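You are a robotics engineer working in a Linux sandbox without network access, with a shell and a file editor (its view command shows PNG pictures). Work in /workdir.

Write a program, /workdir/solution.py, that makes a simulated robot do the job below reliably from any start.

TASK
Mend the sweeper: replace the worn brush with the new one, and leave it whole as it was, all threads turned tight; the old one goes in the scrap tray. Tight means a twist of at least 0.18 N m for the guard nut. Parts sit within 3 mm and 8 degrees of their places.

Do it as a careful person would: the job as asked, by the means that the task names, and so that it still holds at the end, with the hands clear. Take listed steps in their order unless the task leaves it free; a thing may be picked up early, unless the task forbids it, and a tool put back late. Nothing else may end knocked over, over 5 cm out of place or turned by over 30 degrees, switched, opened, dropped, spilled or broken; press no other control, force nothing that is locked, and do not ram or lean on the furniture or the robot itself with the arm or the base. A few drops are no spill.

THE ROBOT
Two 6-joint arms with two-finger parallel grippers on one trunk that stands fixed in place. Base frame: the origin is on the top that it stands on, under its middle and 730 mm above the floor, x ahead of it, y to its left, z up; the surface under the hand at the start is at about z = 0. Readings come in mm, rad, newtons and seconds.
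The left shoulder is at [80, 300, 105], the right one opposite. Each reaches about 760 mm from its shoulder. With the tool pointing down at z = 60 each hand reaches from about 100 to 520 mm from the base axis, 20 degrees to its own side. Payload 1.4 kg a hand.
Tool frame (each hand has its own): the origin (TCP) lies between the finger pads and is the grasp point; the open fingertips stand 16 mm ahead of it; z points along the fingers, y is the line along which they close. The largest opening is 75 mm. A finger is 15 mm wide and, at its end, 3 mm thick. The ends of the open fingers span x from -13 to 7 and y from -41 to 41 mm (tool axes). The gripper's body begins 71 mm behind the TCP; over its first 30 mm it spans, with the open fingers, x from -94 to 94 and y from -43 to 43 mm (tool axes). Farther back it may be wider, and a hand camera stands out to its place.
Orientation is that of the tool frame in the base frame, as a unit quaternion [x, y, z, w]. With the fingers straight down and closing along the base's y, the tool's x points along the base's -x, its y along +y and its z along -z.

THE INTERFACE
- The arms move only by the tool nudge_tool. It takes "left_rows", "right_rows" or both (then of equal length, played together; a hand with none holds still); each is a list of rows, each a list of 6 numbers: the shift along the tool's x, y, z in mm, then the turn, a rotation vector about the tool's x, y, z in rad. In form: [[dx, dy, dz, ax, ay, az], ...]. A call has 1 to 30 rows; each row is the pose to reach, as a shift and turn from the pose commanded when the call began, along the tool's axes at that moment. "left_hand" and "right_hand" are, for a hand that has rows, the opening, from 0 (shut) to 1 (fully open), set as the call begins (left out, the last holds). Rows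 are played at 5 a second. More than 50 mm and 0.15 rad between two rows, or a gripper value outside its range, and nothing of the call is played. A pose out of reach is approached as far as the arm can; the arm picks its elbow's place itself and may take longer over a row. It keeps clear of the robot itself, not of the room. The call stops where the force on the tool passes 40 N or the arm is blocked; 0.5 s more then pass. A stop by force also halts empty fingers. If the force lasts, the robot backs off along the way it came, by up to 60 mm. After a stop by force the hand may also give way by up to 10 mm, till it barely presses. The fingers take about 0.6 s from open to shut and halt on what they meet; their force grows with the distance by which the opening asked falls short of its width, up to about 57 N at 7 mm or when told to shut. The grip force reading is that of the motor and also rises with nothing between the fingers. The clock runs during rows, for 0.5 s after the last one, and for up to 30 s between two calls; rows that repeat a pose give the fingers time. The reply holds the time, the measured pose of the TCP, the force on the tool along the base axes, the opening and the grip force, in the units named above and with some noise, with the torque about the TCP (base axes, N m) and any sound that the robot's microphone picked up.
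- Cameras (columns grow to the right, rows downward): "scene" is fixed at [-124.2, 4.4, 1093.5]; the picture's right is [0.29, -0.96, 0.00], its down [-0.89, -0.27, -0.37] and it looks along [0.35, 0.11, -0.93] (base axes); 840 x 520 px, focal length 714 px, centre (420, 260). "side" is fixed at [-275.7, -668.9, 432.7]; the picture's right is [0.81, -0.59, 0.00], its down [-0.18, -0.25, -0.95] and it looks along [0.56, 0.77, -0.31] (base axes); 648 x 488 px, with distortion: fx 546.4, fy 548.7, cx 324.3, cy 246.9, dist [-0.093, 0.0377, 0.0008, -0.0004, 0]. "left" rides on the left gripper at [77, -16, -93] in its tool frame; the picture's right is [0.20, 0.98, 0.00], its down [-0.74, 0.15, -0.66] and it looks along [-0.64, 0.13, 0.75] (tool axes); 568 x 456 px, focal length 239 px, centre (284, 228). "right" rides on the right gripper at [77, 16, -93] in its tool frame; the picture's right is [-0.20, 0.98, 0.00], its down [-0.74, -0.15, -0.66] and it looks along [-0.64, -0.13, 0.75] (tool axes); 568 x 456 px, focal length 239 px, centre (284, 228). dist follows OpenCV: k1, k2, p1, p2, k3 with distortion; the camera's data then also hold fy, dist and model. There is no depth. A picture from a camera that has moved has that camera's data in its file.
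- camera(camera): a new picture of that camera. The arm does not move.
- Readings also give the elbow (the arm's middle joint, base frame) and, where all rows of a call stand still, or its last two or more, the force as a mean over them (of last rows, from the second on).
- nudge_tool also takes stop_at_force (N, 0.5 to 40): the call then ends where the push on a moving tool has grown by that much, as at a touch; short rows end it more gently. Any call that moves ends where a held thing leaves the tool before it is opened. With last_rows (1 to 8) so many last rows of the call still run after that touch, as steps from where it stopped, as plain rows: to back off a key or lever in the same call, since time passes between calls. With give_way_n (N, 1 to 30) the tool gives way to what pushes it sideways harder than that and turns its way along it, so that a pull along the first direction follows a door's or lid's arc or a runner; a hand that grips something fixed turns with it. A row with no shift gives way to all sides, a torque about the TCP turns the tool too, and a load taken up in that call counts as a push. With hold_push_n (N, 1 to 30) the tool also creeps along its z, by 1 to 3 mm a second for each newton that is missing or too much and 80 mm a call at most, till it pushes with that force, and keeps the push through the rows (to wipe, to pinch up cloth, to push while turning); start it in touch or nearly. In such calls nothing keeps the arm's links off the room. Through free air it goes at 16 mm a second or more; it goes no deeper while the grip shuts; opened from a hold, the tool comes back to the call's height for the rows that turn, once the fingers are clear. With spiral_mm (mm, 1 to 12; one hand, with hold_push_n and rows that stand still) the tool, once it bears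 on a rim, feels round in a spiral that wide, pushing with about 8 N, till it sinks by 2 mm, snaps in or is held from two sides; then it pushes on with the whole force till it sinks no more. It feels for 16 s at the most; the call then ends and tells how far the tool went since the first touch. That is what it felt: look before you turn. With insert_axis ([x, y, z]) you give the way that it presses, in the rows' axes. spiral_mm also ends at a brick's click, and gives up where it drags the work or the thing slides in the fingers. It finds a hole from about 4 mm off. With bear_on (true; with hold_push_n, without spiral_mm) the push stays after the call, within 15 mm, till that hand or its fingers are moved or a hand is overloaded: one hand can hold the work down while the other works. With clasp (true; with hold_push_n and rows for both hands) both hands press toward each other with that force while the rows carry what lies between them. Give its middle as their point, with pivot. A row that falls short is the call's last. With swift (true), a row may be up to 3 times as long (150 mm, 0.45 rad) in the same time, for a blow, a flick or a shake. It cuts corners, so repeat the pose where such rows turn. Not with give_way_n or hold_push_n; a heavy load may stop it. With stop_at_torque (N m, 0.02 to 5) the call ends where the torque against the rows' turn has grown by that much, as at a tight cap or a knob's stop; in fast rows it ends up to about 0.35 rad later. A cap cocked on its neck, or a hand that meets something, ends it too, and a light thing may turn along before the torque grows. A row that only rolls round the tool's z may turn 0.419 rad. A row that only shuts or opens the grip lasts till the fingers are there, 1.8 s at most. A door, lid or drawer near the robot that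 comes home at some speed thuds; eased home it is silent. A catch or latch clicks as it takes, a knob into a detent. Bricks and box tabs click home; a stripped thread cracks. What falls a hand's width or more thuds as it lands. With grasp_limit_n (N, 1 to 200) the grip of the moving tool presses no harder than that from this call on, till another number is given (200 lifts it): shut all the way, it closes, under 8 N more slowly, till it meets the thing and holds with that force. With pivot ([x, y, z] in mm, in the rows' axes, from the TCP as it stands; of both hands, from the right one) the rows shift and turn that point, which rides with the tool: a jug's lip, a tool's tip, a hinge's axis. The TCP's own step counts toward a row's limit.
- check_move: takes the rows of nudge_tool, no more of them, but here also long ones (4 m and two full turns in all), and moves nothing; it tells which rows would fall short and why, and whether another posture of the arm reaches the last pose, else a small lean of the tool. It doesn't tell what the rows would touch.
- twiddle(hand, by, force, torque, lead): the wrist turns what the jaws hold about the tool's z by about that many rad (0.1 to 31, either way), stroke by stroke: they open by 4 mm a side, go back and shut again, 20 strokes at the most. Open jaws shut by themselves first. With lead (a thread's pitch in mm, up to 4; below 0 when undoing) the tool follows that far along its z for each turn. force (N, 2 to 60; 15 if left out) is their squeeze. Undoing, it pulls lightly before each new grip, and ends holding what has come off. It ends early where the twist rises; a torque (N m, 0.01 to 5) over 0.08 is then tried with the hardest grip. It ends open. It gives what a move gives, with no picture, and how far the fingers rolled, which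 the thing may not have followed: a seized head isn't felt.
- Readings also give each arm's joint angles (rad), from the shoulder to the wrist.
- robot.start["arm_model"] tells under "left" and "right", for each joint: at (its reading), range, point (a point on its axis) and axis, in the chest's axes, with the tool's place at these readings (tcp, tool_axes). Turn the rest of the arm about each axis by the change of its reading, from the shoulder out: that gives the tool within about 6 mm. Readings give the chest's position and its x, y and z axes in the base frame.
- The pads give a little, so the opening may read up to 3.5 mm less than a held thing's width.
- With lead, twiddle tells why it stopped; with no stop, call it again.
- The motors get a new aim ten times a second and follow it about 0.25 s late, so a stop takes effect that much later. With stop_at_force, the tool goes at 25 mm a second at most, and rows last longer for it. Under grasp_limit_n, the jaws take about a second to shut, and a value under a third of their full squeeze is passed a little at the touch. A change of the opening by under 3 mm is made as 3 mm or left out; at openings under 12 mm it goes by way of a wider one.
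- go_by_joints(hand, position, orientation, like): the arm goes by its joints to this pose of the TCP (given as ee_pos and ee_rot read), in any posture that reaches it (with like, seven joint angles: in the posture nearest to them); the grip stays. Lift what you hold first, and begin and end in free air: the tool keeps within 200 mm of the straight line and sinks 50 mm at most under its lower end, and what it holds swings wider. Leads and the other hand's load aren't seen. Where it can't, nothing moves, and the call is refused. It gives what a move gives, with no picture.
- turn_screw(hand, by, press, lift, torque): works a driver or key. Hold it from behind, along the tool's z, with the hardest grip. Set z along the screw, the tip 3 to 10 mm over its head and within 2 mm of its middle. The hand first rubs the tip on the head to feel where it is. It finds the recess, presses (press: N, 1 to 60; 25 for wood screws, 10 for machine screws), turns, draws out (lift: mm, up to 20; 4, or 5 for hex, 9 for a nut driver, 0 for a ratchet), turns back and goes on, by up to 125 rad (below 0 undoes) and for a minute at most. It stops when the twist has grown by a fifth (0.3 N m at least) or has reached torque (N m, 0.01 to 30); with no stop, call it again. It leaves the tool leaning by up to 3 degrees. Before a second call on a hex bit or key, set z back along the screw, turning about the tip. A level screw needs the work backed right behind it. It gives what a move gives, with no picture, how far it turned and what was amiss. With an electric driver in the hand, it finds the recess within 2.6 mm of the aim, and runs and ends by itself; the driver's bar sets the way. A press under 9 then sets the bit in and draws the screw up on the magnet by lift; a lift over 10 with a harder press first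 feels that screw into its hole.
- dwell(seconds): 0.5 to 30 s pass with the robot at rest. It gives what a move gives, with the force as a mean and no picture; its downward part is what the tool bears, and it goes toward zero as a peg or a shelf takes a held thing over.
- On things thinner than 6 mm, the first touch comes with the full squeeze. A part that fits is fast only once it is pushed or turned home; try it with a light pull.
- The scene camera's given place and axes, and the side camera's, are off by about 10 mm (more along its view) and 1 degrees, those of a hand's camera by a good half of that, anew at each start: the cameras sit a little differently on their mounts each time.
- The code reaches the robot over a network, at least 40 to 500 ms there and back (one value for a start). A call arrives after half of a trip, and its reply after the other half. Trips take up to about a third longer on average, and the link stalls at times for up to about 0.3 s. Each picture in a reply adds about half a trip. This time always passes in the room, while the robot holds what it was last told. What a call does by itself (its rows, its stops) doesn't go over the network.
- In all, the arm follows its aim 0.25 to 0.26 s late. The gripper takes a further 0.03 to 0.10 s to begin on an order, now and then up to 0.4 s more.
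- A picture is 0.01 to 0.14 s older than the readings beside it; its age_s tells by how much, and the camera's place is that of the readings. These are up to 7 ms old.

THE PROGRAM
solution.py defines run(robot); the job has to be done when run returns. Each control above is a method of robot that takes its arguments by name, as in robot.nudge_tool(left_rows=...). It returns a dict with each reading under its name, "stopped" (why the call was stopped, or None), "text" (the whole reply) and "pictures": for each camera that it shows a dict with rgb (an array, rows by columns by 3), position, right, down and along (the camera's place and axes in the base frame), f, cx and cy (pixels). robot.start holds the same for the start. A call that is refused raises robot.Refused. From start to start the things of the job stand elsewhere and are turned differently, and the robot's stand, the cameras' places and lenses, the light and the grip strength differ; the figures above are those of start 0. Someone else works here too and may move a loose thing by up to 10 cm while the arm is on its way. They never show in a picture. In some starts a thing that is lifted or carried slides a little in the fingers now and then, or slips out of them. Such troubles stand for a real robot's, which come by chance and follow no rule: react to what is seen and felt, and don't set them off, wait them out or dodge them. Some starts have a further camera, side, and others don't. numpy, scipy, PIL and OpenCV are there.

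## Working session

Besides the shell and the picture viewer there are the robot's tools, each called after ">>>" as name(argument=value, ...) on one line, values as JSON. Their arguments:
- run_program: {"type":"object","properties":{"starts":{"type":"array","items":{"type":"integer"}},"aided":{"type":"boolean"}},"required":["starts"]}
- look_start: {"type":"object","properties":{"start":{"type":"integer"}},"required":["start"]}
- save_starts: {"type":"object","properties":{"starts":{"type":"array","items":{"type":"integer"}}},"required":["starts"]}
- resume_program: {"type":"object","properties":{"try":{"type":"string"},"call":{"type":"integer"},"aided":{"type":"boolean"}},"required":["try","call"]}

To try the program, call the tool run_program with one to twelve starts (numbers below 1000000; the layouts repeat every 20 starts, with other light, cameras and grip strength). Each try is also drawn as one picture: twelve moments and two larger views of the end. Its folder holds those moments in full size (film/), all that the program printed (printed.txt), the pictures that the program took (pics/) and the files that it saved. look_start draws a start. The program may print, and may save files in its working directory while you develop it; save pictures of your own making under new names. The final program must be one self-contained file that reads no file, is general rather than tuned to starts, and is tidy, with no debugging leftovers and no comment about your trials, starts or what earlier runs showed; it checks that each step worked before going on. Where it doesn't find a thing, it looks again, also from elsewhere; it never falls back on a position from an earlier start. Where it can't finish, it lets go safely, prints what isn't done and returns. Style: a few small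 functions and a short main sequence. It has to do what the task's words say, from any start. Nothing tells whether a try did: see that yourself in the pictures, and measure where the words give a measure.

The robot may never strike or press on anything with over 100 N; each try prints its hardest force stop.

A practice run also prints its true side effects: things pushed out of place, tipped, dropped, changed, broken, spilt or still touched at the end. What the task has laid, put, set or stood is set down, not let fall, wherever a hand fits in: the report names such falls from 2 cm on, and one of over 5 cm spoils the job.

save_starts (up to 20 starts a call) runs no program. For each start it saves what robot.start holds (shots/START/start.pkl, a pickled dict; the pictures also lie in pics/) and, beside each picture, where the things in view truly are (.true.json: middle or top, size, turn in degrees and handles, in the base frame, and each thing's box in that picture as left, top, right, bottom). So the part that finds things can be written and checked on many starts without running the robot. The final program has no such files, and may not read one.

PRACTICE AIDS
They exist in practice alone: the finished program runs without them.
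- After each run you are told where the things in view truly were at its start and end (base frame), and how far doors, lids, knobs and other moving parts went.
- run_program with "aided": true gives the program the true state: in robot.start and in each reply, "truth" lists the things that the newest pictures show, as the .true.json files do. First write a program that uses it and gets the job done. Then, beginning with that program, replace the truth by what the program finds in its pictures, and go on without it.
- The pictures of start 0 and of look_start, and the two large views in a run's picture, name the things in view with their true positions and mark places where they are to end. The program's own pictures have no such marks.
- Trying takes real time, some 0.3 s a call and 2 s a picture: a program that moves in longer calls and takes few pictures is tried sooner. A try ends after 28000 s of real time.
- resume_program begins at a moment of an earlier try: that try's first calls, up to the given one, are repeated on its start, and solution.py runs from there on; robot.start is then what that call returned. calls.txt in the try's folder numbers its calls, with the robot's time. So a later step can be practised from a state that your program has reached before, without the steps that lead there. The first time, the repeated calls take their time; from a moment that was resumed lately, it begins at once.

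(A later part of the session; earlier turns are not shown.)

```bash
cd /workdir; ls; ls runs; wc -l src/*.py dev/*.py; for s in 1 9; do echo == $s; grep -v '^  \[' runs/007_start$s/dbg.txt | tail -70; done
```

```text
dev
pics
runs
shots
solution.py
src
start0
002_start0
003_start0
003_start11
003_start18
003_start2
003_start4
003_start8
004_start0
005_start0
005_start6
005_start9
006_start0
006_start1
006_start6
006_start9
007_start0
007_start1
007_start6
007_start9
   42 src/10_geom.py
  198 src/20_fit.py
   72 src/30_shapes.py
  188 src/40_arm.py
  157 src/50_bench.py
  193 src/60_moves.py
   76 src/70_nuts.py
   24 dev/ba.py
   30 dev/base0.py
   64 dev/common.py
   31 dev/deckfit.py
   28 dev/exp1.py
   67 dev/exp2.py
   65 dev/exp3.py
   15 dev/exp_common.py
   60 dev/fingerfit.py
   38 dev/hook.py
   26 dev/kin.py
   16 dev/mont.py
   25 dev/t1.py
   30 dev/t2.py
   10 dev/t3.py
   23 dev/t4.py
   26 dev/t5.py
   57 dev/vis0.py
 1561 total
== 1
  settle [ 1.4 -0.4 -0.4] [ 1.3 -0.6 -0.6]
look 48 229 0.97 surprise [ 0.3 -0.5 -0.4] [-0.1 -0.  -0. ] at [  0.3  -6.5 114.2]
  load guard 194 0.82 [ 0.   0.  -0.3] | 194 [ 0.   0.2 -0.4] [ 0.8 -0.   0. ] at [ 0.1 -0.8 98.9] [0.  0.  0.5]
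hover guard [ 0.1 -0.8 22.4] [-0.3  0.2  0.5]
  settle [ 1.7 -0.5 -0. ] [ 1.4 -0.5 -0.5]
look 49 226 0.97 surprise [ 0.2 -0.4 -0.1] [ 0.  -0.  -0.1] at [  0.   -6.2 114.2]
  load guard 192 0.81 [ 0.1  0.  -0.3] | 193 [ 0.1  0.2 -0.4] [ 0.8 -0.   0. ] at [-0.1 -0.4 98.9] [0.  0.  0.4]
hover guard [-0.1 -0.4 22.4] [-0.1  0.4  0.4]
look 50 238 0.98 surprise [-0.  -0.1  0.3] [0.  0.1 0.1] at [  0.2  -5.9 101.1]
  load guard 213 0.89 [ 0.   0.1 -0.3] | 204 [ 0.   0.2 -0.3] [0.8 0.  0.1] at [ 0.1 -0.2 85.8] [0.  0.  0.2]
seat down 0 guard [ 0.1 -0.2  9.3] [-0.3  0.3  0.2] [-0.2 -0.4 -1.2]
look 51 231 0.94 surprise [0.1 0.2 0.3] [ 0.1 -0.   0. ] at [ 0.1 -6.5 92.1]
  load guard 228 0.96 [ 0.   0.1 -0.1] | 225 [ 0.   0.2 -0.2] [ 0.4 -0.   0.1] at [ 0.2 -0.7 76.8] [0.  0.  0.2]
seat home 0 guard [ 0.2 -0.7  0.3] [-0.2 -0.5  0.2] [ 0.6 -0.9  1.5]
look 52 251 0.94 surprise [ 0.8 -0.9 -0.7] [-0.   0.1 -0.1] at [ -0.2  -6.7 108.8]
  refit guard 258 0.97 [-0.3  0.4 -0.2] [0.1 0.  0. ]
  locate guard [408.8 -47.3  76.7] [0.  0.  0.9]
TRUE [('guard', [399.0, -61.0, 77.0], -90.0, 0, [72.0, 81.0]), ('eeper', [399.0, -60.0, 49.0], -90.0, 0, [0.0, 97.0])]
STATE closed 235
strokes [ 20. -67.  67.]
look 54 307 0.93 surprise [-2.3  2.3 -3.1] [0.3 0.5 0.1] at [-134.8   71.4  132.5]
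  refit left nut 64 0.91 [-0.1  0.9 -0.3] [-0.  0. -0.]
  locate left nut [280.2  10.3  78.5] [  -0.    -0.  -149.4]
  settle [0.2 0.4 1.2] [0. 0. 0.]
look 55 261 0.95 surprise [-0.4  0.1 -0. ] [ 0.1 -0.  -0. ] at [-131.5   63.5  106.5]
  refit left nut 62 0.89 [ 0.2  0.2 -0.3] [-0. -0.  0.]
  locate left nut [280.1  10.1  78.2] [  -0.    -0.  -149.4]
pick left nut 24.8 [1.3 0.1 0.1] [-0.5  0.1  0.1]
look 56 217 0.89 surprise [-0.6 -0.3  0.4] [-0.1  0.1 -0.1] at [-132.1   64.2   90.7]
held 43 0.96 [-0.   1.3  0.3] [ 0.1 -0.4  0.1]
STATE nut held 248
look 58 244 0.91 surprise [-0.4 -4.7  1.5] [-0.7 -0.3  0.1] at [-10.2  86.8 121.2]
  load left nut 42 0.93 [0. 0. 0.] | 43 [0.  0.  0.1] [ 0.9 -0.  -0. ] at [ -3.7  90.5 108.7] [  0.    0.  -60.1]
  settle [ 1.7  0.8 -0.2] [0.1 0.2 0.7]
look 59 202 0.89 surprise [ 1.4  1.9 -0.3] [0.2 0.1 0.3] at [ -6.7  94.5 113. ]
  load left nut 42 0.93 [-0. -0.  0.] | 42 [ 0.  -0.3  0.2] [ 0.2 -0.  -0. ] at [ -0.2  98.5 100.6] [  0.    0.  -59.2]
hover left nut [-1.4  0.6  7.6] [0.1 0.4 0.1]
  settle [ 2.1 -0.5  3.2] [1.  0.6 0.2]
look 60 193 0.86 surprise [ 0.1 -0.   0.3] [-0.   0.   0.1] at [ -7.4  94.2 109.4]
  load left nut 45 1.0 [-0.  -0.   0.1] | 45 [ 0.  -0.3  0.3] [0.5 0.  0. ] at [-0.9 98.2 97. ] [  0.    0.  -59.5]
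hover left nut [-1.5 -0.2  4. ] [ 0.   0.5 -0.2]
  settle [ 2.3 -0.2  2.6] [ 1.6 -0.1  2. ]
look 61 202 0.89 surprise [-0.3 -0.6 -0.2] [ 0.  0. -0.] at [ -7.5  92.7 111.4]
  load left nut 45 1.0 [0. 0. 0.] | 45 [0.  0.  0.1] [0.5 0.  0. ] at [-1.  96.7 99. ] [  0.    0.  -59.4]
hover left nut [-0.3 -1.   6. ] [ 0.1  0.5 -0.1]
look 62 207 0.87 surprise [-0.9 -1.1  0.2] [ 0.   0.  -0.3] at [ -5.5  90.4 108.6]
  load left nut 44 0.98 [0. 0. 0.] | 45 [ 0.   0.2 -0. ] [0.8 0.  0. ] at [ 1.2 94.2 96.3] [  0.    0.  -59.8]
ON [ 3.  -0.3  3.3] [ 0.7 -0.7 -0.5] [ 1.1 -1.1  2.7]
TRUE [('d nut', [400.0, 34.0, 96.0], 29.0, 1, [90.0, 102.0]), ('d nut', [272.0, -120.0, 78.0], -63.0, 0, [72.0, 84.0])]
look 63 318 0.84 surprise [2.  3.1 0.2] [ 0.6 -0.5  0.1] at [  4.2 105.1 108.5]
  load left nut 42 0.93 [-0.  0.  0.] | 42 [-0.   0.   0.1] [0.6 0.  0. ] at [ 2.8 97.7 96.1] [  0.    0.  166.7]
TRUE [('d nut', [401.0, 37.0, 96.0], -104.0, 1, [90.0, 103.0]), ('d nut', [272.0, -120.0, 78.0], -63.0, 0, [72.0, 84.0])]
pull 6.8 [-0.7  0.6 -0.1]
Traceback (most recent call last):
  File "solution.py", line 1017, in run
    try: _run(_Spy(robot))
         ~~~~^^^^^^^^^^^^^
  File "solution.py", line 974, in run
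    h+=rise; swing(arm,stud,grip,(first,last),(h-4,h-4),None,0.14); dbg('NOT ENGAGED')
             ~~~~~^^^^^^^^^^^^^^^^^^^^^^^^^^^^^^^^^^^^^^^^^^^^^^^^
  File "solution.py", line 887, in swing
    return arm.follow(goals, opening, swift=step > 0.15, **options)
           ~~~~~~~~~~^^^^^^^^^^^^^^^^^^^^^^^^^^^^^^^^^^^^^^^^^^^^^^
  File "solution.py", line 441, in follow
    return self.play([self.aim_for(self.joints_for(goal)) for goal in goals], opening, **options)
           ~~~~~~~~~^^^^^^^^^^^^^^^^^^^^^^^^^^^^^^^^^^^^^^^^^^^^^^^^^^^^^^^^^^^^^^^^^^^^^^^^^^^^^
  File "solution.py", line 430, in play
    raise Trouble(f"the {lost.name} slipped out")
<run_path>.Trouble: the left nut slipped out

== 9
  settle [ 0.1 -0.9  2.3] [-0.2 -0.1  1.9]
look 51 223 0.98 surprise [ 0.9  1.  -0.1] [ 0.  -0.1  0.1] at [  0.7   7.8 111.9]
  load guard 202 0.85 [ 0.1  0.1 -0.2] | 210 [ 0.1  0.1 -0.2] [ 0.3  0.  -0.1] at [ 0.6  1.8 99. ] [  -0.    -0.  -179.9]
hover guard [-0.6 -1.8 22.5] [-0.4 -0.2  0.1]
  settle [-0.4  0.  -0.2] [-0.  -0.6  2.1]
look 52 231 0.97 surprise [-0.4 -0.5  0.1] [-0.1 -0.  -0.2] at [  0.    4.9 114.8]
  load guard 200 0.84 [ 0.1  0.1 -0.2] | 200 [ 0.1  0.1 -0.2] [ 0.3 -0.  -0.1] at [ -0.1  -1.1 101.9] [  0.    0.  179.8]
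hover guard [ 0.1  1.1 25.4] [-0.1 -0.1 -0.2]
  settle [-0.5 -0.1  3.2] [-0.2 -0.2  0.8]
look 53 231 0.95 surprise [ 0.1  0.1 -0.3] [0.1 0.  0.1] at [  0.4   6.1 109.6]
  load guard 202 0.85 [ 0.1  0.  -0.2] | 204 [ 0.1  0.1 -0.2] [ 0.3 -0.  -0.1] at [ 0.3  0.1 96.7] [  0.    0.  179.8]
hover guard [-0.3 -0.1 20.2] [-0.4 -0.2 -0.2]
look 54 230 0.98 surprise [-0.1 -0.2  0.3] [-0.1 -0.   0. ] at [  0.1   6.3 101.7]
  load guard 211 0.89 [ 0.   0.1 -0.1] | 211 [ 0.   0.1 -0.1] [ 0.2 -0.  -0.1] at [ 0.   0.3 88.8] [  0.    0.  179.7]
seat down 0 guard [-0.  -0.3 12.3] [-0.2 -0.1 -0.3] [-1.4  0.  -0.9]
look 55 214 0.94 surprise [-0.4 -0.3 -0.1] [ 0.1 -0.  -0.2] at [ 0.5  5.9 89.3]
  load guard 235 0.99 [0. 0. 0.] | 235 [0. 0. 0.] [ 0.2 -0.  -0.1] at [ 0.4 -0.1 76.5] [  0.   0. 180.]
seat home 0 guard [-0.4  0.1 -0. ] [-0.1  0.1 -0. ] [ 0.3 -1.6  2.3]
look 56 236 0.89 surprise [-0.2 -0.2  0.1] [-0.1 -0.  -0. ] at [  0.3   6.1 113.3]
  refit guard 254 0.96 [-0.1  0.3 -0.2] [ 0.1 -0.  -0. ]
  locate guard [404.8  36.1  76.7] [  -0.    -0.  -178.8]
TRUE [('guard', [399.0, 39.0, 77.0], -90.0, 0, [72.0, 81.0]), ('eeper', [399.0, 39.0, 49.0], -90.0, 0, [0.0, 97.0])]
STATE closed 239
strokes [ 15. -74.  74.]
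look 58 237 0.89 surprise [-0.4  0.8 -0.1] [-0.1 -0.1  0.2] at [-128.8   64.2  138.5]
  refit left nut 59 0.84 [-0.2  0.7 -0.3] [-0. -0. -0.]
  locate left nut [277.3  92.7  79.9] [  -0.    -0.  -133.5]
  settle [-0.8  0.1 -0.1] [0. 0. 0.]
look 59 182 0.88 surprise [-0.1  0.  -0.1] [-0.  -0.3 -0. ] at [-129.4   63.4  109.5]
  refit left nut 64 0.91 [-0.   0.1 -0.5] [-0. -0.  0.]
  locate left nut [277.3  92.6  79.4] [  -0.    -0.  -133.5]
pick left nut 24.1 [-0.1  0.1 -1. ] [ 0.  -0.   0.2]
look 60 143 0.85 surprise [-0.1 -0.5 -0.3] [-0.2 -0.  -0.1] at [-130.2   63.    93.1]
held 44 0.92 [ 0.2 -0.3 -1. ] [-0.2  0.   0.3]
STATE nut held 251
look 62 201 0.86 surprise [ 0.4 -2.9  0.2] [-0.2  0.  -0.2] at [ -4.2  89.7 122.2]
  load left nut 44 0.92 [-0.1  0.1 -0. ] | 45 [-0.2  1.7 -1.3] [-0.1 -0.  -0. ] at [ -0.4  93.2 108.3] [  0.    0.  -43.3]
  settle [-1.4  2.1 -0.9] [-0.5  0.1 -0. ]
look 63 196 0.89 surprise [0.6 1.1 0.1] [0.1 0.2 0.4] at [ -2.2  92.6 114.6]
  load left nut 45 0.94 [-0.1  0.1 -0. ] | 45 [-0.2  1.3 -1.1] [-0.5 -0.   0. ] at [  1.5  96.3 100.8] [  0.    0.  -42.7]
hover left nut [1.6 0.5 7.8] [-0.1 -0.2  0.1]
  settle [-0.5  0.9  0.6] [-1.1  1.3 -0.5]
look 64 197 0.88 surprise [-0.2 -0.6  0. ] [-0.   0.2  0.1] at [ -4.5  93.2 112.7]
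  load left nut 43 0.9 [ 0.   0.1 -0. ] | 45 [-0.2  1.7 -1.3] [ 0. -0. -0.] at [-0.8 96.8 98.8] [  0.    0.  -42.9]
hover left nut [-0.5 -0.7  5.8] [-0.3  0.  -0.1]
look 65 199 0.9 surprise [-0.1 -0.4  0.5] [0.1 0.1 0. ] at [ -1.   91.5 111.1]
  load left nut 47 0.98 [ 0.  0. -0.] | 47 [-0.2  1.3 -1.1] [-0.3 -0.   0. ] at [ 3.1 95.  97.3] [  0.    0.  -43.2]
ON [3.6 0.7 4.3] [ 0.2 -1.2 -0.4] [ 0.3 -1.1  3.4]
TRUE [('d nut', [403.0, 135.0, 96.0], 1.0, 2, [90.0, 103.0]), ('d nut', [270.0, -21.0, 78.0], -52.0, 0, [72.0, 84.0])]
look 66 319 0.89 surprise [1.4 1.7 0.4] [ 0.  -0.4 -0.1] at [  3.4 101.7 111.1]
  load left nut 42 0.88 [0.  0.2 0. ] | 43 [-0.2  1.5 -1.2] [-0.1  0.  -0. ] at [ 2.5 96.4 97.3] [  0.    0.  168.3]
TRUE [('d nut', [401.0, 133.0, 96.0], -147.0, 2, [90.0, 103.0]), ('d nut', [270.0, -21.0, 78.0], -52.0, 0, [72.0, 84.0])]
pull 4.0 [-0.9  0.7 -0.2]
Traceback (most recent call last):
  File "solution.py", line 1017, in run
    try: _run(_Spy(robot))
         ~~~~^^^^^^^^^^^^^
  File "solution.py", line 974, in run
    h+=rise; swing(arm,stud,grip,(first,last),(h-4,h-4),None,0.14); dbg('NOT ENGAGED')
             ~~~~~^^^^^^^^^^^^^^^^^^^^^^^^^^^^^^^^^^^^^^^^^^^^^^^^
  File "solution.py", line 887, in swing
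    return arm.follow(goals, opening, swift=step > 0.15, **options)
           ~~~~~~~~~~^^^^^^^^^^^^^^^^^^^^^^^^^^^^^^^^^^^^^^^^^^^^^^
  File "solution.py", line 441, in follow
    return self.play([self.aim_for(self.joints_for(goal)) for goal in goals], opening, **options)
           ~~~~~~~~~^^^^^^^^^^^^^^^^^^^^^^^^^^^^^^^^^^^^^^^^^^^^^^^^^^^^^^^^^^^^^^^^^^^^^^^^^^^^^
  File "solution.py", line 432, in play
    raise Trouble(f"the {self.name} arm {reply['stopped']}")
<run_path>.Trouble: the left arm stopped in row 23 (left hand): the held thing left the tool; the commanded pose is now the measured one
```

```bash
cd /workdir; cat src/10_geom.py src/20_fit.py src/30_shapes.py
```

```text
import cv2
import numpy as np
from scipy.ndimage import map_coordinates
from scipy.spatial.transform import Rotation

inv, norm = np.linalg.inv, np.linalg.norm
X, Y, Z = np.eye(3)


# ---------------------------------------------------------------- poses (4 x 4 matrices, mm)

def pose(position=(0, 0, 0), turn=(0, 0, 0)):
    T = np.eye(4)
    T[:3, :3] = cv2.Rodrigues(np.array(turn, float))[0]
    T[:3, 3] = position
    return T


def frame(position, axes):
    return pose(position, Rotation.from_matrix(axes).as_rotvec())


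def turn_of(T):
    return Rotation.from_matrix(T[:3, :3]).as_rotvec()


def yaw_of(T):
    return np.arctan2(-T[0, 1], T[1, 1])


def upright(T):
    return pose(T[:3, 3], yaw_of(T) * Z)


def place(T, points):
    return np.asarray(points, float) @ T[:3, :3].T + T[:3, 3]


def unit(v):
    return v / np.maximum(norm(v, axis=-1, keepdims=True), 1e-9)


# ---------------------------------------------------------------- outlines and their fit to a picture
# An outline is an array of rows: point (3), tangent (3), colour channel, sign.  With sign +1 the
# channel is higher to the left of the tangent, as the camera sees it.

GREY, WARM, GREEN, RED = range(4)
CHANNELS = np.array([[1 / 3, 1 / 3, 1 / 3], [0.7, 0, -0.7], [-0.7, 1, -0.3], [0.7, -0.7, 0]], np.float32)


def stroke(a, b, channel, sign=1, gap=3.0, trim=1.5):
    a, b = np.array(a, float), np.array(b, float)
    length = norm(b - a)
    n = max(2, int(length / gap))
    along = np.linspace(min(trim, length / 3), length - min(trim, length / 3), n)[:, None]
    tangent = (b - a) / length
    return np.hstack([a + along * tangent, np.tile([*tangent, channel, sign], (n, 1))])


def corners(x, y, z, half_x, half_y):
    return np.array([[x + i * half_x, y + j * half_y, z] for i, j in ((1, -1), (1, 1), (-1, 1), (-1, -1))], float)


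def loop(points, channel, sign=1, gap=3.0):
    return np.vstack([stroke(a, b, channel, sign, gap) for a, b in zip(points, np.roll(points, -1, 0))])


def ring(centre, radius, channel, sign, n):
    a = (np.arange(n) + 0.5) * 2 * np.pi / n
    c, s, o = np.cos(a), np.sin(a), np.zeros(n)
    return np.c_[centre + radius * np.c_[c, s, o], -s, c, o, o + channel, o + sign]


def cylinder(eye, radius, low, high, channel, sign, lid=False):
    """The outline of what shows of a cylinder's side, about z; with lid, together with its top."""
    bearing, half = np.arctan2(eye[1], eye[0]), np.arccos(min(radius / norm(eye[:2]), 1))
    rows = []
    for end, z in ((-1, low), (1, high)):
        foot = radius * np.array([np.cos(bearing + end * half), np.sin(bearing + end * half), 0])
        behind = lid and end > 0
        rim = ring(z * Z, radius, channel, sign * (1 if behind else -end), 48)
        rows += [stroke(foot + low * Z, foot + high * Z, channel, sign * end),
                 rim[(rim[:, :2] @ eye[:2] > radius ** 2) != behind]]
    return np.vstack(rows)


def moved(T, outline):
    return np.c_[place(T, outline[:, :3]), outline[:, 3:6] @ T[:3, :3].T, outline[:, 6:]]


class View:
    """One picture; `eye` is the camera's pose, `hidden` marks the pixels that the hand covers."""

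    def __init__(self, picture):
        self.rgb = picture["rgb"]
        self.f, self.centre = picture["f"], np.array([picture["cx"], picture["cy"]])
        self.eye = frame(picture["position"], np.c_[picture["right"], picture["down"], picture["along"]])
        self.smooth = cv2.GaussianBlur(self.rgb.astype(np.float32), (0, 0), 0.6)
        self.planes = np.moveaxis(self.smooth @ CHANNELS.T, 2, 0)
        self.hidden = np.zeros(self.rgb.shape[:2], np.uint8)

    def pixels(self, in_camera):
        return in_camera[..., :2] / np.maximum(in_camera[..., 2:], 1.0) * self.f + self.centre

    def project(self, points):
        return self.pixels(place(inv(self.eye), points))

    def cover(self, hulls):
        mask = np.zeros_like(self.hidden)
        for hull in hulls:
            if place(inv(self.eye), hull)[:, 2].max() > 20:
                at = np.clip(self.project(hull), -3000, 3000).round().astype(np.int32)
                cv2.fillConvexPoly(mask, cv2.convexHull(at), 1)
        return cv2.dilate(mask, np.ones((7, 7), np.uint8))

    def shows(self, pixels):
        h, w = self.hidden.shape
        u, v = np.clip(pixels[..., 0], 0, w - 1).astype(int), np.clip(pixels[..., 1], 0, h - 1).astype(int)
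        return (u > 2) & (u < w - 3) & (v > 2) & (v < h - 3) & (self.hidden[v, u] == 0)

    def trace(self, outline):
        """Pixels and uphill normals of an outline that is given in the camera's frame."""
        at = self.pixels(outline[:, :3])
        tangent = unit(self.pixels(outline[:, :3] + 0.1 * outline[:, 3:6]) - at)
        return at, tangent[:, ::-1] * [1, -1] * outline[:, 7:]

    def edges(self, at, normal, channel, reach):
        """The steepest rise along each normal: its offset in pixels and its contrast."""
        steps = np.arange(-reach - 1.5, reach + 1.6, 0.5)
        side = normal[:, None, None, ::-1] * [1, -1] * np.array([-1, 0, 1])[:, None]
        p = at[:, None, None] + steps[:, None, None] * normal[:, None, None] + side - 0.5
        level = np.broadcast_to(channel[:, None, None], p.shape[:3])
        profile = map_coordinates(self.planes, [level, p[..., 1], p[..., 0]], order=1, mode="nearest").mean(2)
        rise, steps = profile[:, 4:] - profile[:, :-4], steps[2:-2]
        rows, i = np.arange(len(at)), np.argmax(rise * (1 - 0.4 * (steps / (reach + 0.5)) ** 2), 1)
        i = np.clip(i, 1, len(steps) - 2)
        a, b, c = rise[rows, i - 1], rise[rows, i], rise[rows, i + 1]
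        offset = steps[i] + 0.5 * np.clip(0.5 * (a - c) / np.minimum(a - 2 * b + c, -1e-6), -1, 1)
        grey = map_coordinates(self.planes[GREY], [at[:, 1], at[:, 0]], order=1, mode="nearest")
        return offset, b / (grey + 20)


class Fit:
    """Fits the pose of a shape near a guess.  `shape(eye)` gives its outline as seen from that point of
    its own frame; `slack` is the guess's uncertainty along and about the shape's axes."""

    def __init__(self, view, shape, guess, slack, reaches=(6, 4, 2.5, 2), shift=None):
        self.view, self.shape, self.guess, self.slack = view, shape, guess, np.array(slack, float)
        self.x = np.zeros(6)
        for reach in reaches:
            self.refine(reach, shift)
            shift = None
        self.pose = self.pose_at(self.x)

    def pose_at(self, x):
        return self.guess @ pose(x[:3] * self.slack[:3], x[3:] * self.slack[3:])

    def refine(self, reach, shift):
        view, to_camera = self.view, inv(self.view.eye)
        T = to_camera @ self.pose_at(self.x)
        outline = self.shape(inv(T)[:3, 3])
        at, normal = view.trace(moved(T, outline))
        if shift is not None:
            at = shift(at)
        seen = view.shows(at) & (place(T, outline[:, :3])[:, 2] > 20)
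        outline, at, normal = outline[seen], at[seen], normal[seen]
        offset, contrast = view.edges(at, normal, outline[:, 6], reach)
        target, trust = at + offset[:, None] * normal, np.clip((contrast - 0.02) / 0.08, 0, 1)

        def misses(x):
            return ((view.pixels(place(to_camera @ self.pose_at(x), outline[:, :3])) - target) * normal).sum(1)

        for spread in reach * np.array([3 if shift else 0.6, 0.6, 0.3, 0.2]):
            miss = misses(self.x)
            slope = np.array([(misses(self.x + 1e-3 * e) - miss) / 1e-3 for e in np.eye(6)])
            weight = trust / (1 + (miss / spread) ** 2) ** 2 / max(0.6, spread) ** 2
            self.firmness = slope * weight @ slope.T + np.eye(6)
            self.x = self.x - np.linalg.solve(self.firmness, slope * weight @ miss + self.x)
        self.outline, self.miss = outline, misses(self.x)
        self.hits = (abs(self.miss) < 1.0) & (trust > 0.3)
        self.count, self.share = int(self.hits.sum()), self.hits.sum() / max(len(outline), 1)


def likely_shifts(view, outline, radius, keep):
    """Shifts, turns and zooms of the picture that lay the outline on edges, the best first."""
    at, normal = view.trace(moved(inv(view.eye), outline))
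    near = np.all(abs(at - view.centre) < view.centre + radius, 1)
    at, normal, channel = at[near][::2], normal[near][::2], outline[near, 6][::2].astype(int)
    if len(at) < 8:
        return []
    soft = np.array([cv2.GaussianBlur(p, (0, 0), 1.8) for p in view.planes])
    dv, du = np.array(np.gradient(soft, axis=(1, 2))) / (soft[GREY] + 20) * (view.hidden == 0)
    scale = 0.015 + np.hypot(du, dv)
    pad = ((0, 0), (3 * radius + 40,) * 2, (3 * radius + 40,) * 2)
    du, dv = np.pad(du / scale, pad), np.pad(dv / scale, pad)
    middle, found = at.mean(0), []
    for angle in (-0.07, -0.035, 0, 0.035, 0.07):
        for zoom in (0.94, 0.97, 1, 1.03, 1.06):
            M = zoom * pose(turn=angle * Z)[:2, :2]
            score = 0
            for (u, v), n, c in zip(((at - middle) @ M + middle).astype(int) + pad[1][0], normal, channel):
                window = c, slice(v - radius, v + radius + 1, 2), slice(u - radius, u + radius + 1, 2)
                score = score + np.maximum(n[0] * du[window] + n[1] * dv[window], 0) ** 2
            v, u = np.unravel_index(np.argmax(score), score.shape)
            found.append((score[v, u], M, middle + 2 * np.array([u, v]) - radius))
    found.sort(key=lambda f: -f[0])
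    return [lambda p, M=M, to=to: (p - middle) @ M + to for _, M, to in found[:keep]]


def search(view, shape, guess, slack, radius=40):
    """A fit from a rough guess."""
    outline = moved(guess, shape(place(inv(guess), view.eye[:3, 3])))
    shifts = [None] + likely_shifts(view, outline, radius, 4)
    return max((Fit(view, shape, guess, slack, (7, 6, 4, 2.5, 2), s) for s in shifts), key=lambda f: f.count)


def spot(view, tint, half, around, radius):
    """Level poses near a point at which a footprint covers pixels of that tint, the best first."""
    step = float(np.clip(half[0] / 7, 1.5, 6))
    margin, is_round = 4 * step, half[0] == half[1]
    grid = lambda size: np.stack(np.meshgrid(*[np.arange(-int(size / step), int(size / step) + 1) * step] * 2, [0]), -1)[:, :, 0]
    points, cells = around + grid(radius + half[1]), grid(norm(half[:2]) + margin)
    pixels = view.project(points).astype(np.float32)
    seen = view.shows(pixels) & (place(inv(view.eye), points)[..., 2] > 20)
    tinted = (tint(*np.moveaxis(cv2.remap(view.smooth, pixels, None, cv2.INTER_LINEAR), 2, 0) + 4) & seen).astype(np.float32)
    yaws, scores = [0] if is_round else np.radians(np.arange(-88, 90, 4)), []
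    for yaw in yaws:
        local = abs(place(pose(turn=-yaw * Z), cells))
        beyond = norm(local, axis=-1) - half[0] if is_round else (local - half)[..., :2].max(-1)
        inside, border = np.float32(beyond < 0), np.float32((beyond > step) & (beyond < margin))
        total = lambda field, kernel: cv2.filter2D(field, -1, kernel / kernel.sum(), borderType=cv2.BORDER_CONSTANT)
        scores.append(total(tinted - np.float32(0.25) * seen, inside) - 0.5 * total(tinted, border))
    best, found = np.max(scores, 0) * (norm(points - around, axis=-1) < radius), []
    while best.max() > 0.12 and len(found) < (8 if is_round else 2):
        i = np.unravel_index(np.argmax(best), best.shape)
        found.append(pose(points[i], yaws[np.argmax([score[i] for score in scores])] * Z))
        best[norm(points - points[i], axis=-1) < 1.5 * half[1]] = 0
    return found


# ---------------------------------------------------------------- shapes
# The sweeper's frame lies on the table under its middle, y along the brush and the label at -x.
# A part has its frame in its centre, with y along its length.

DECK, DECK_RADIUS, STUD, STUD_TOP = 72.0, 162.0, 97.0, 90.0
FINGER = np.array([[-53.2, 2.3, -36.9], [-7.95, -0.45, 13.3], [3.55, 0.35, 16.0], [4.6, 2.65, 15.5],
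                   [4.75, 7.5, -11.9], [4.65, 24.8, -52.9]])
FINGER_ROOT = np.array([[5, 30, -62], [5, 32, -80], [-60, 32, -80], [-60, 0, -80], [5, 0, -80]])
DECK_MARKS = np.vstack(
    [loop(corners(-100, 0, DECK, 25.2, 45.3), GREY), loop(corners(76.1, 0, DECK, 28.4, 55.6), GREY, -1, 5)]
    + [loop(corners(131.1, s * 42, DECK, 9.6, 9.5), WARM) for s in (1, -1)]
    + [loop(corners(x, s * y, DECK, 4, 8), GREY, -1) for x, y in ((76.2, 128.2), (122.2, 85.1)) for s in (1, -1)]
    + [ring([-100.2, s * 110.3, DECK + 1], 3.9, GREY, 1, 8) for s in (1, -1)])
WELL = loop(corners(0, 0, DECK, 29.7, 71.2), GREY, -1)
DECK_RIM = ring([0, 0, DECK - 0.3], DECK_RADIUS + 0.1, GREY, -1, 160)


def deck(eye):
    far_side = ((eye[:2] - DECK_RIM[:, :2]) * DECK_RIM[:, :2]).sum(1) < -10 * DECK_RADIUS
    return np.vstack([DECK_MARKS, DECK_RIM[far_side]])


def guard_outline(eye):
    top = corners(0, 0, 4.5, 29, 110)
    rows = [loop(corners(0, 0, 4.5, 17.8, 71.2), WARM, -1)]
    for a, b in zip(top, np.roll(top, -1, 0)):
        drop = 9 * Z * ((eye - a) @ np.cross(b - a, Z) > 0)
        rows.append(stroke(a - drop, b - drop, WARM))
    return np.vstack(rows)


def nut_outline(eye):
    return np.vstack([cylinder(eye, 12.6, -5.6, 5.7, GREY, -1, lid=True), ring(6 * Z, 3, GREY, -1, 16)])


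def brush_outline(channel, sign=1):
    def outline(eye):
        lying = pose(turn=-np.pi / 2 * X)
        eye = place(inv(lying), eye)
        rows, end, toward = [cylinder(eye, 16, -69, 69, channel, sign)], np.sign(eye[2]), unit(eye[:2])
        if abs(eye[2]) > 76:
            rim, pin = ring(68.3 * end * Z, 14.9, channel, sign * end, 48), ring(68.3 * end * Z, 4.8, channel, -sign * end, 20)
            behind = rim[:, :2] @ toward
            rows += [rim[(behind < 0) & (behind > -13.5)], pin[pin[:, :2] @ toward > 0]]
        return moved(lying, np.vstack(rows))
    return outline


def finger_points(points, width, side):
    return (points + [0, width / 2, 0]) * [1, side, 1]


def fingers(width):
    rows = []
    for side in (-1, 1):
        p = finger_points(FINGER, width, side)
        rows += [stroke(a, b, GREY, side, gap=2.0, trim=1.0) for a, b in zip(p, p[1:])]
    return np.vstack(rows)


def box(half):
    return np.vstack([corners(0, 0, z, *half[:2]) for z in (-half[2], half[2])])


def hand_hulls(width):
    hulls = [box((42, 70, 15)) + [-18, 0, -86]]
    for side in (-1, 1):
        p = finger_points(np.vstack([FINGER, FINGER_ROOT]), width, side)
        hulls += [p[:5], p[[0, 1, *range(4, len(p))]]]
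    return hulls
```

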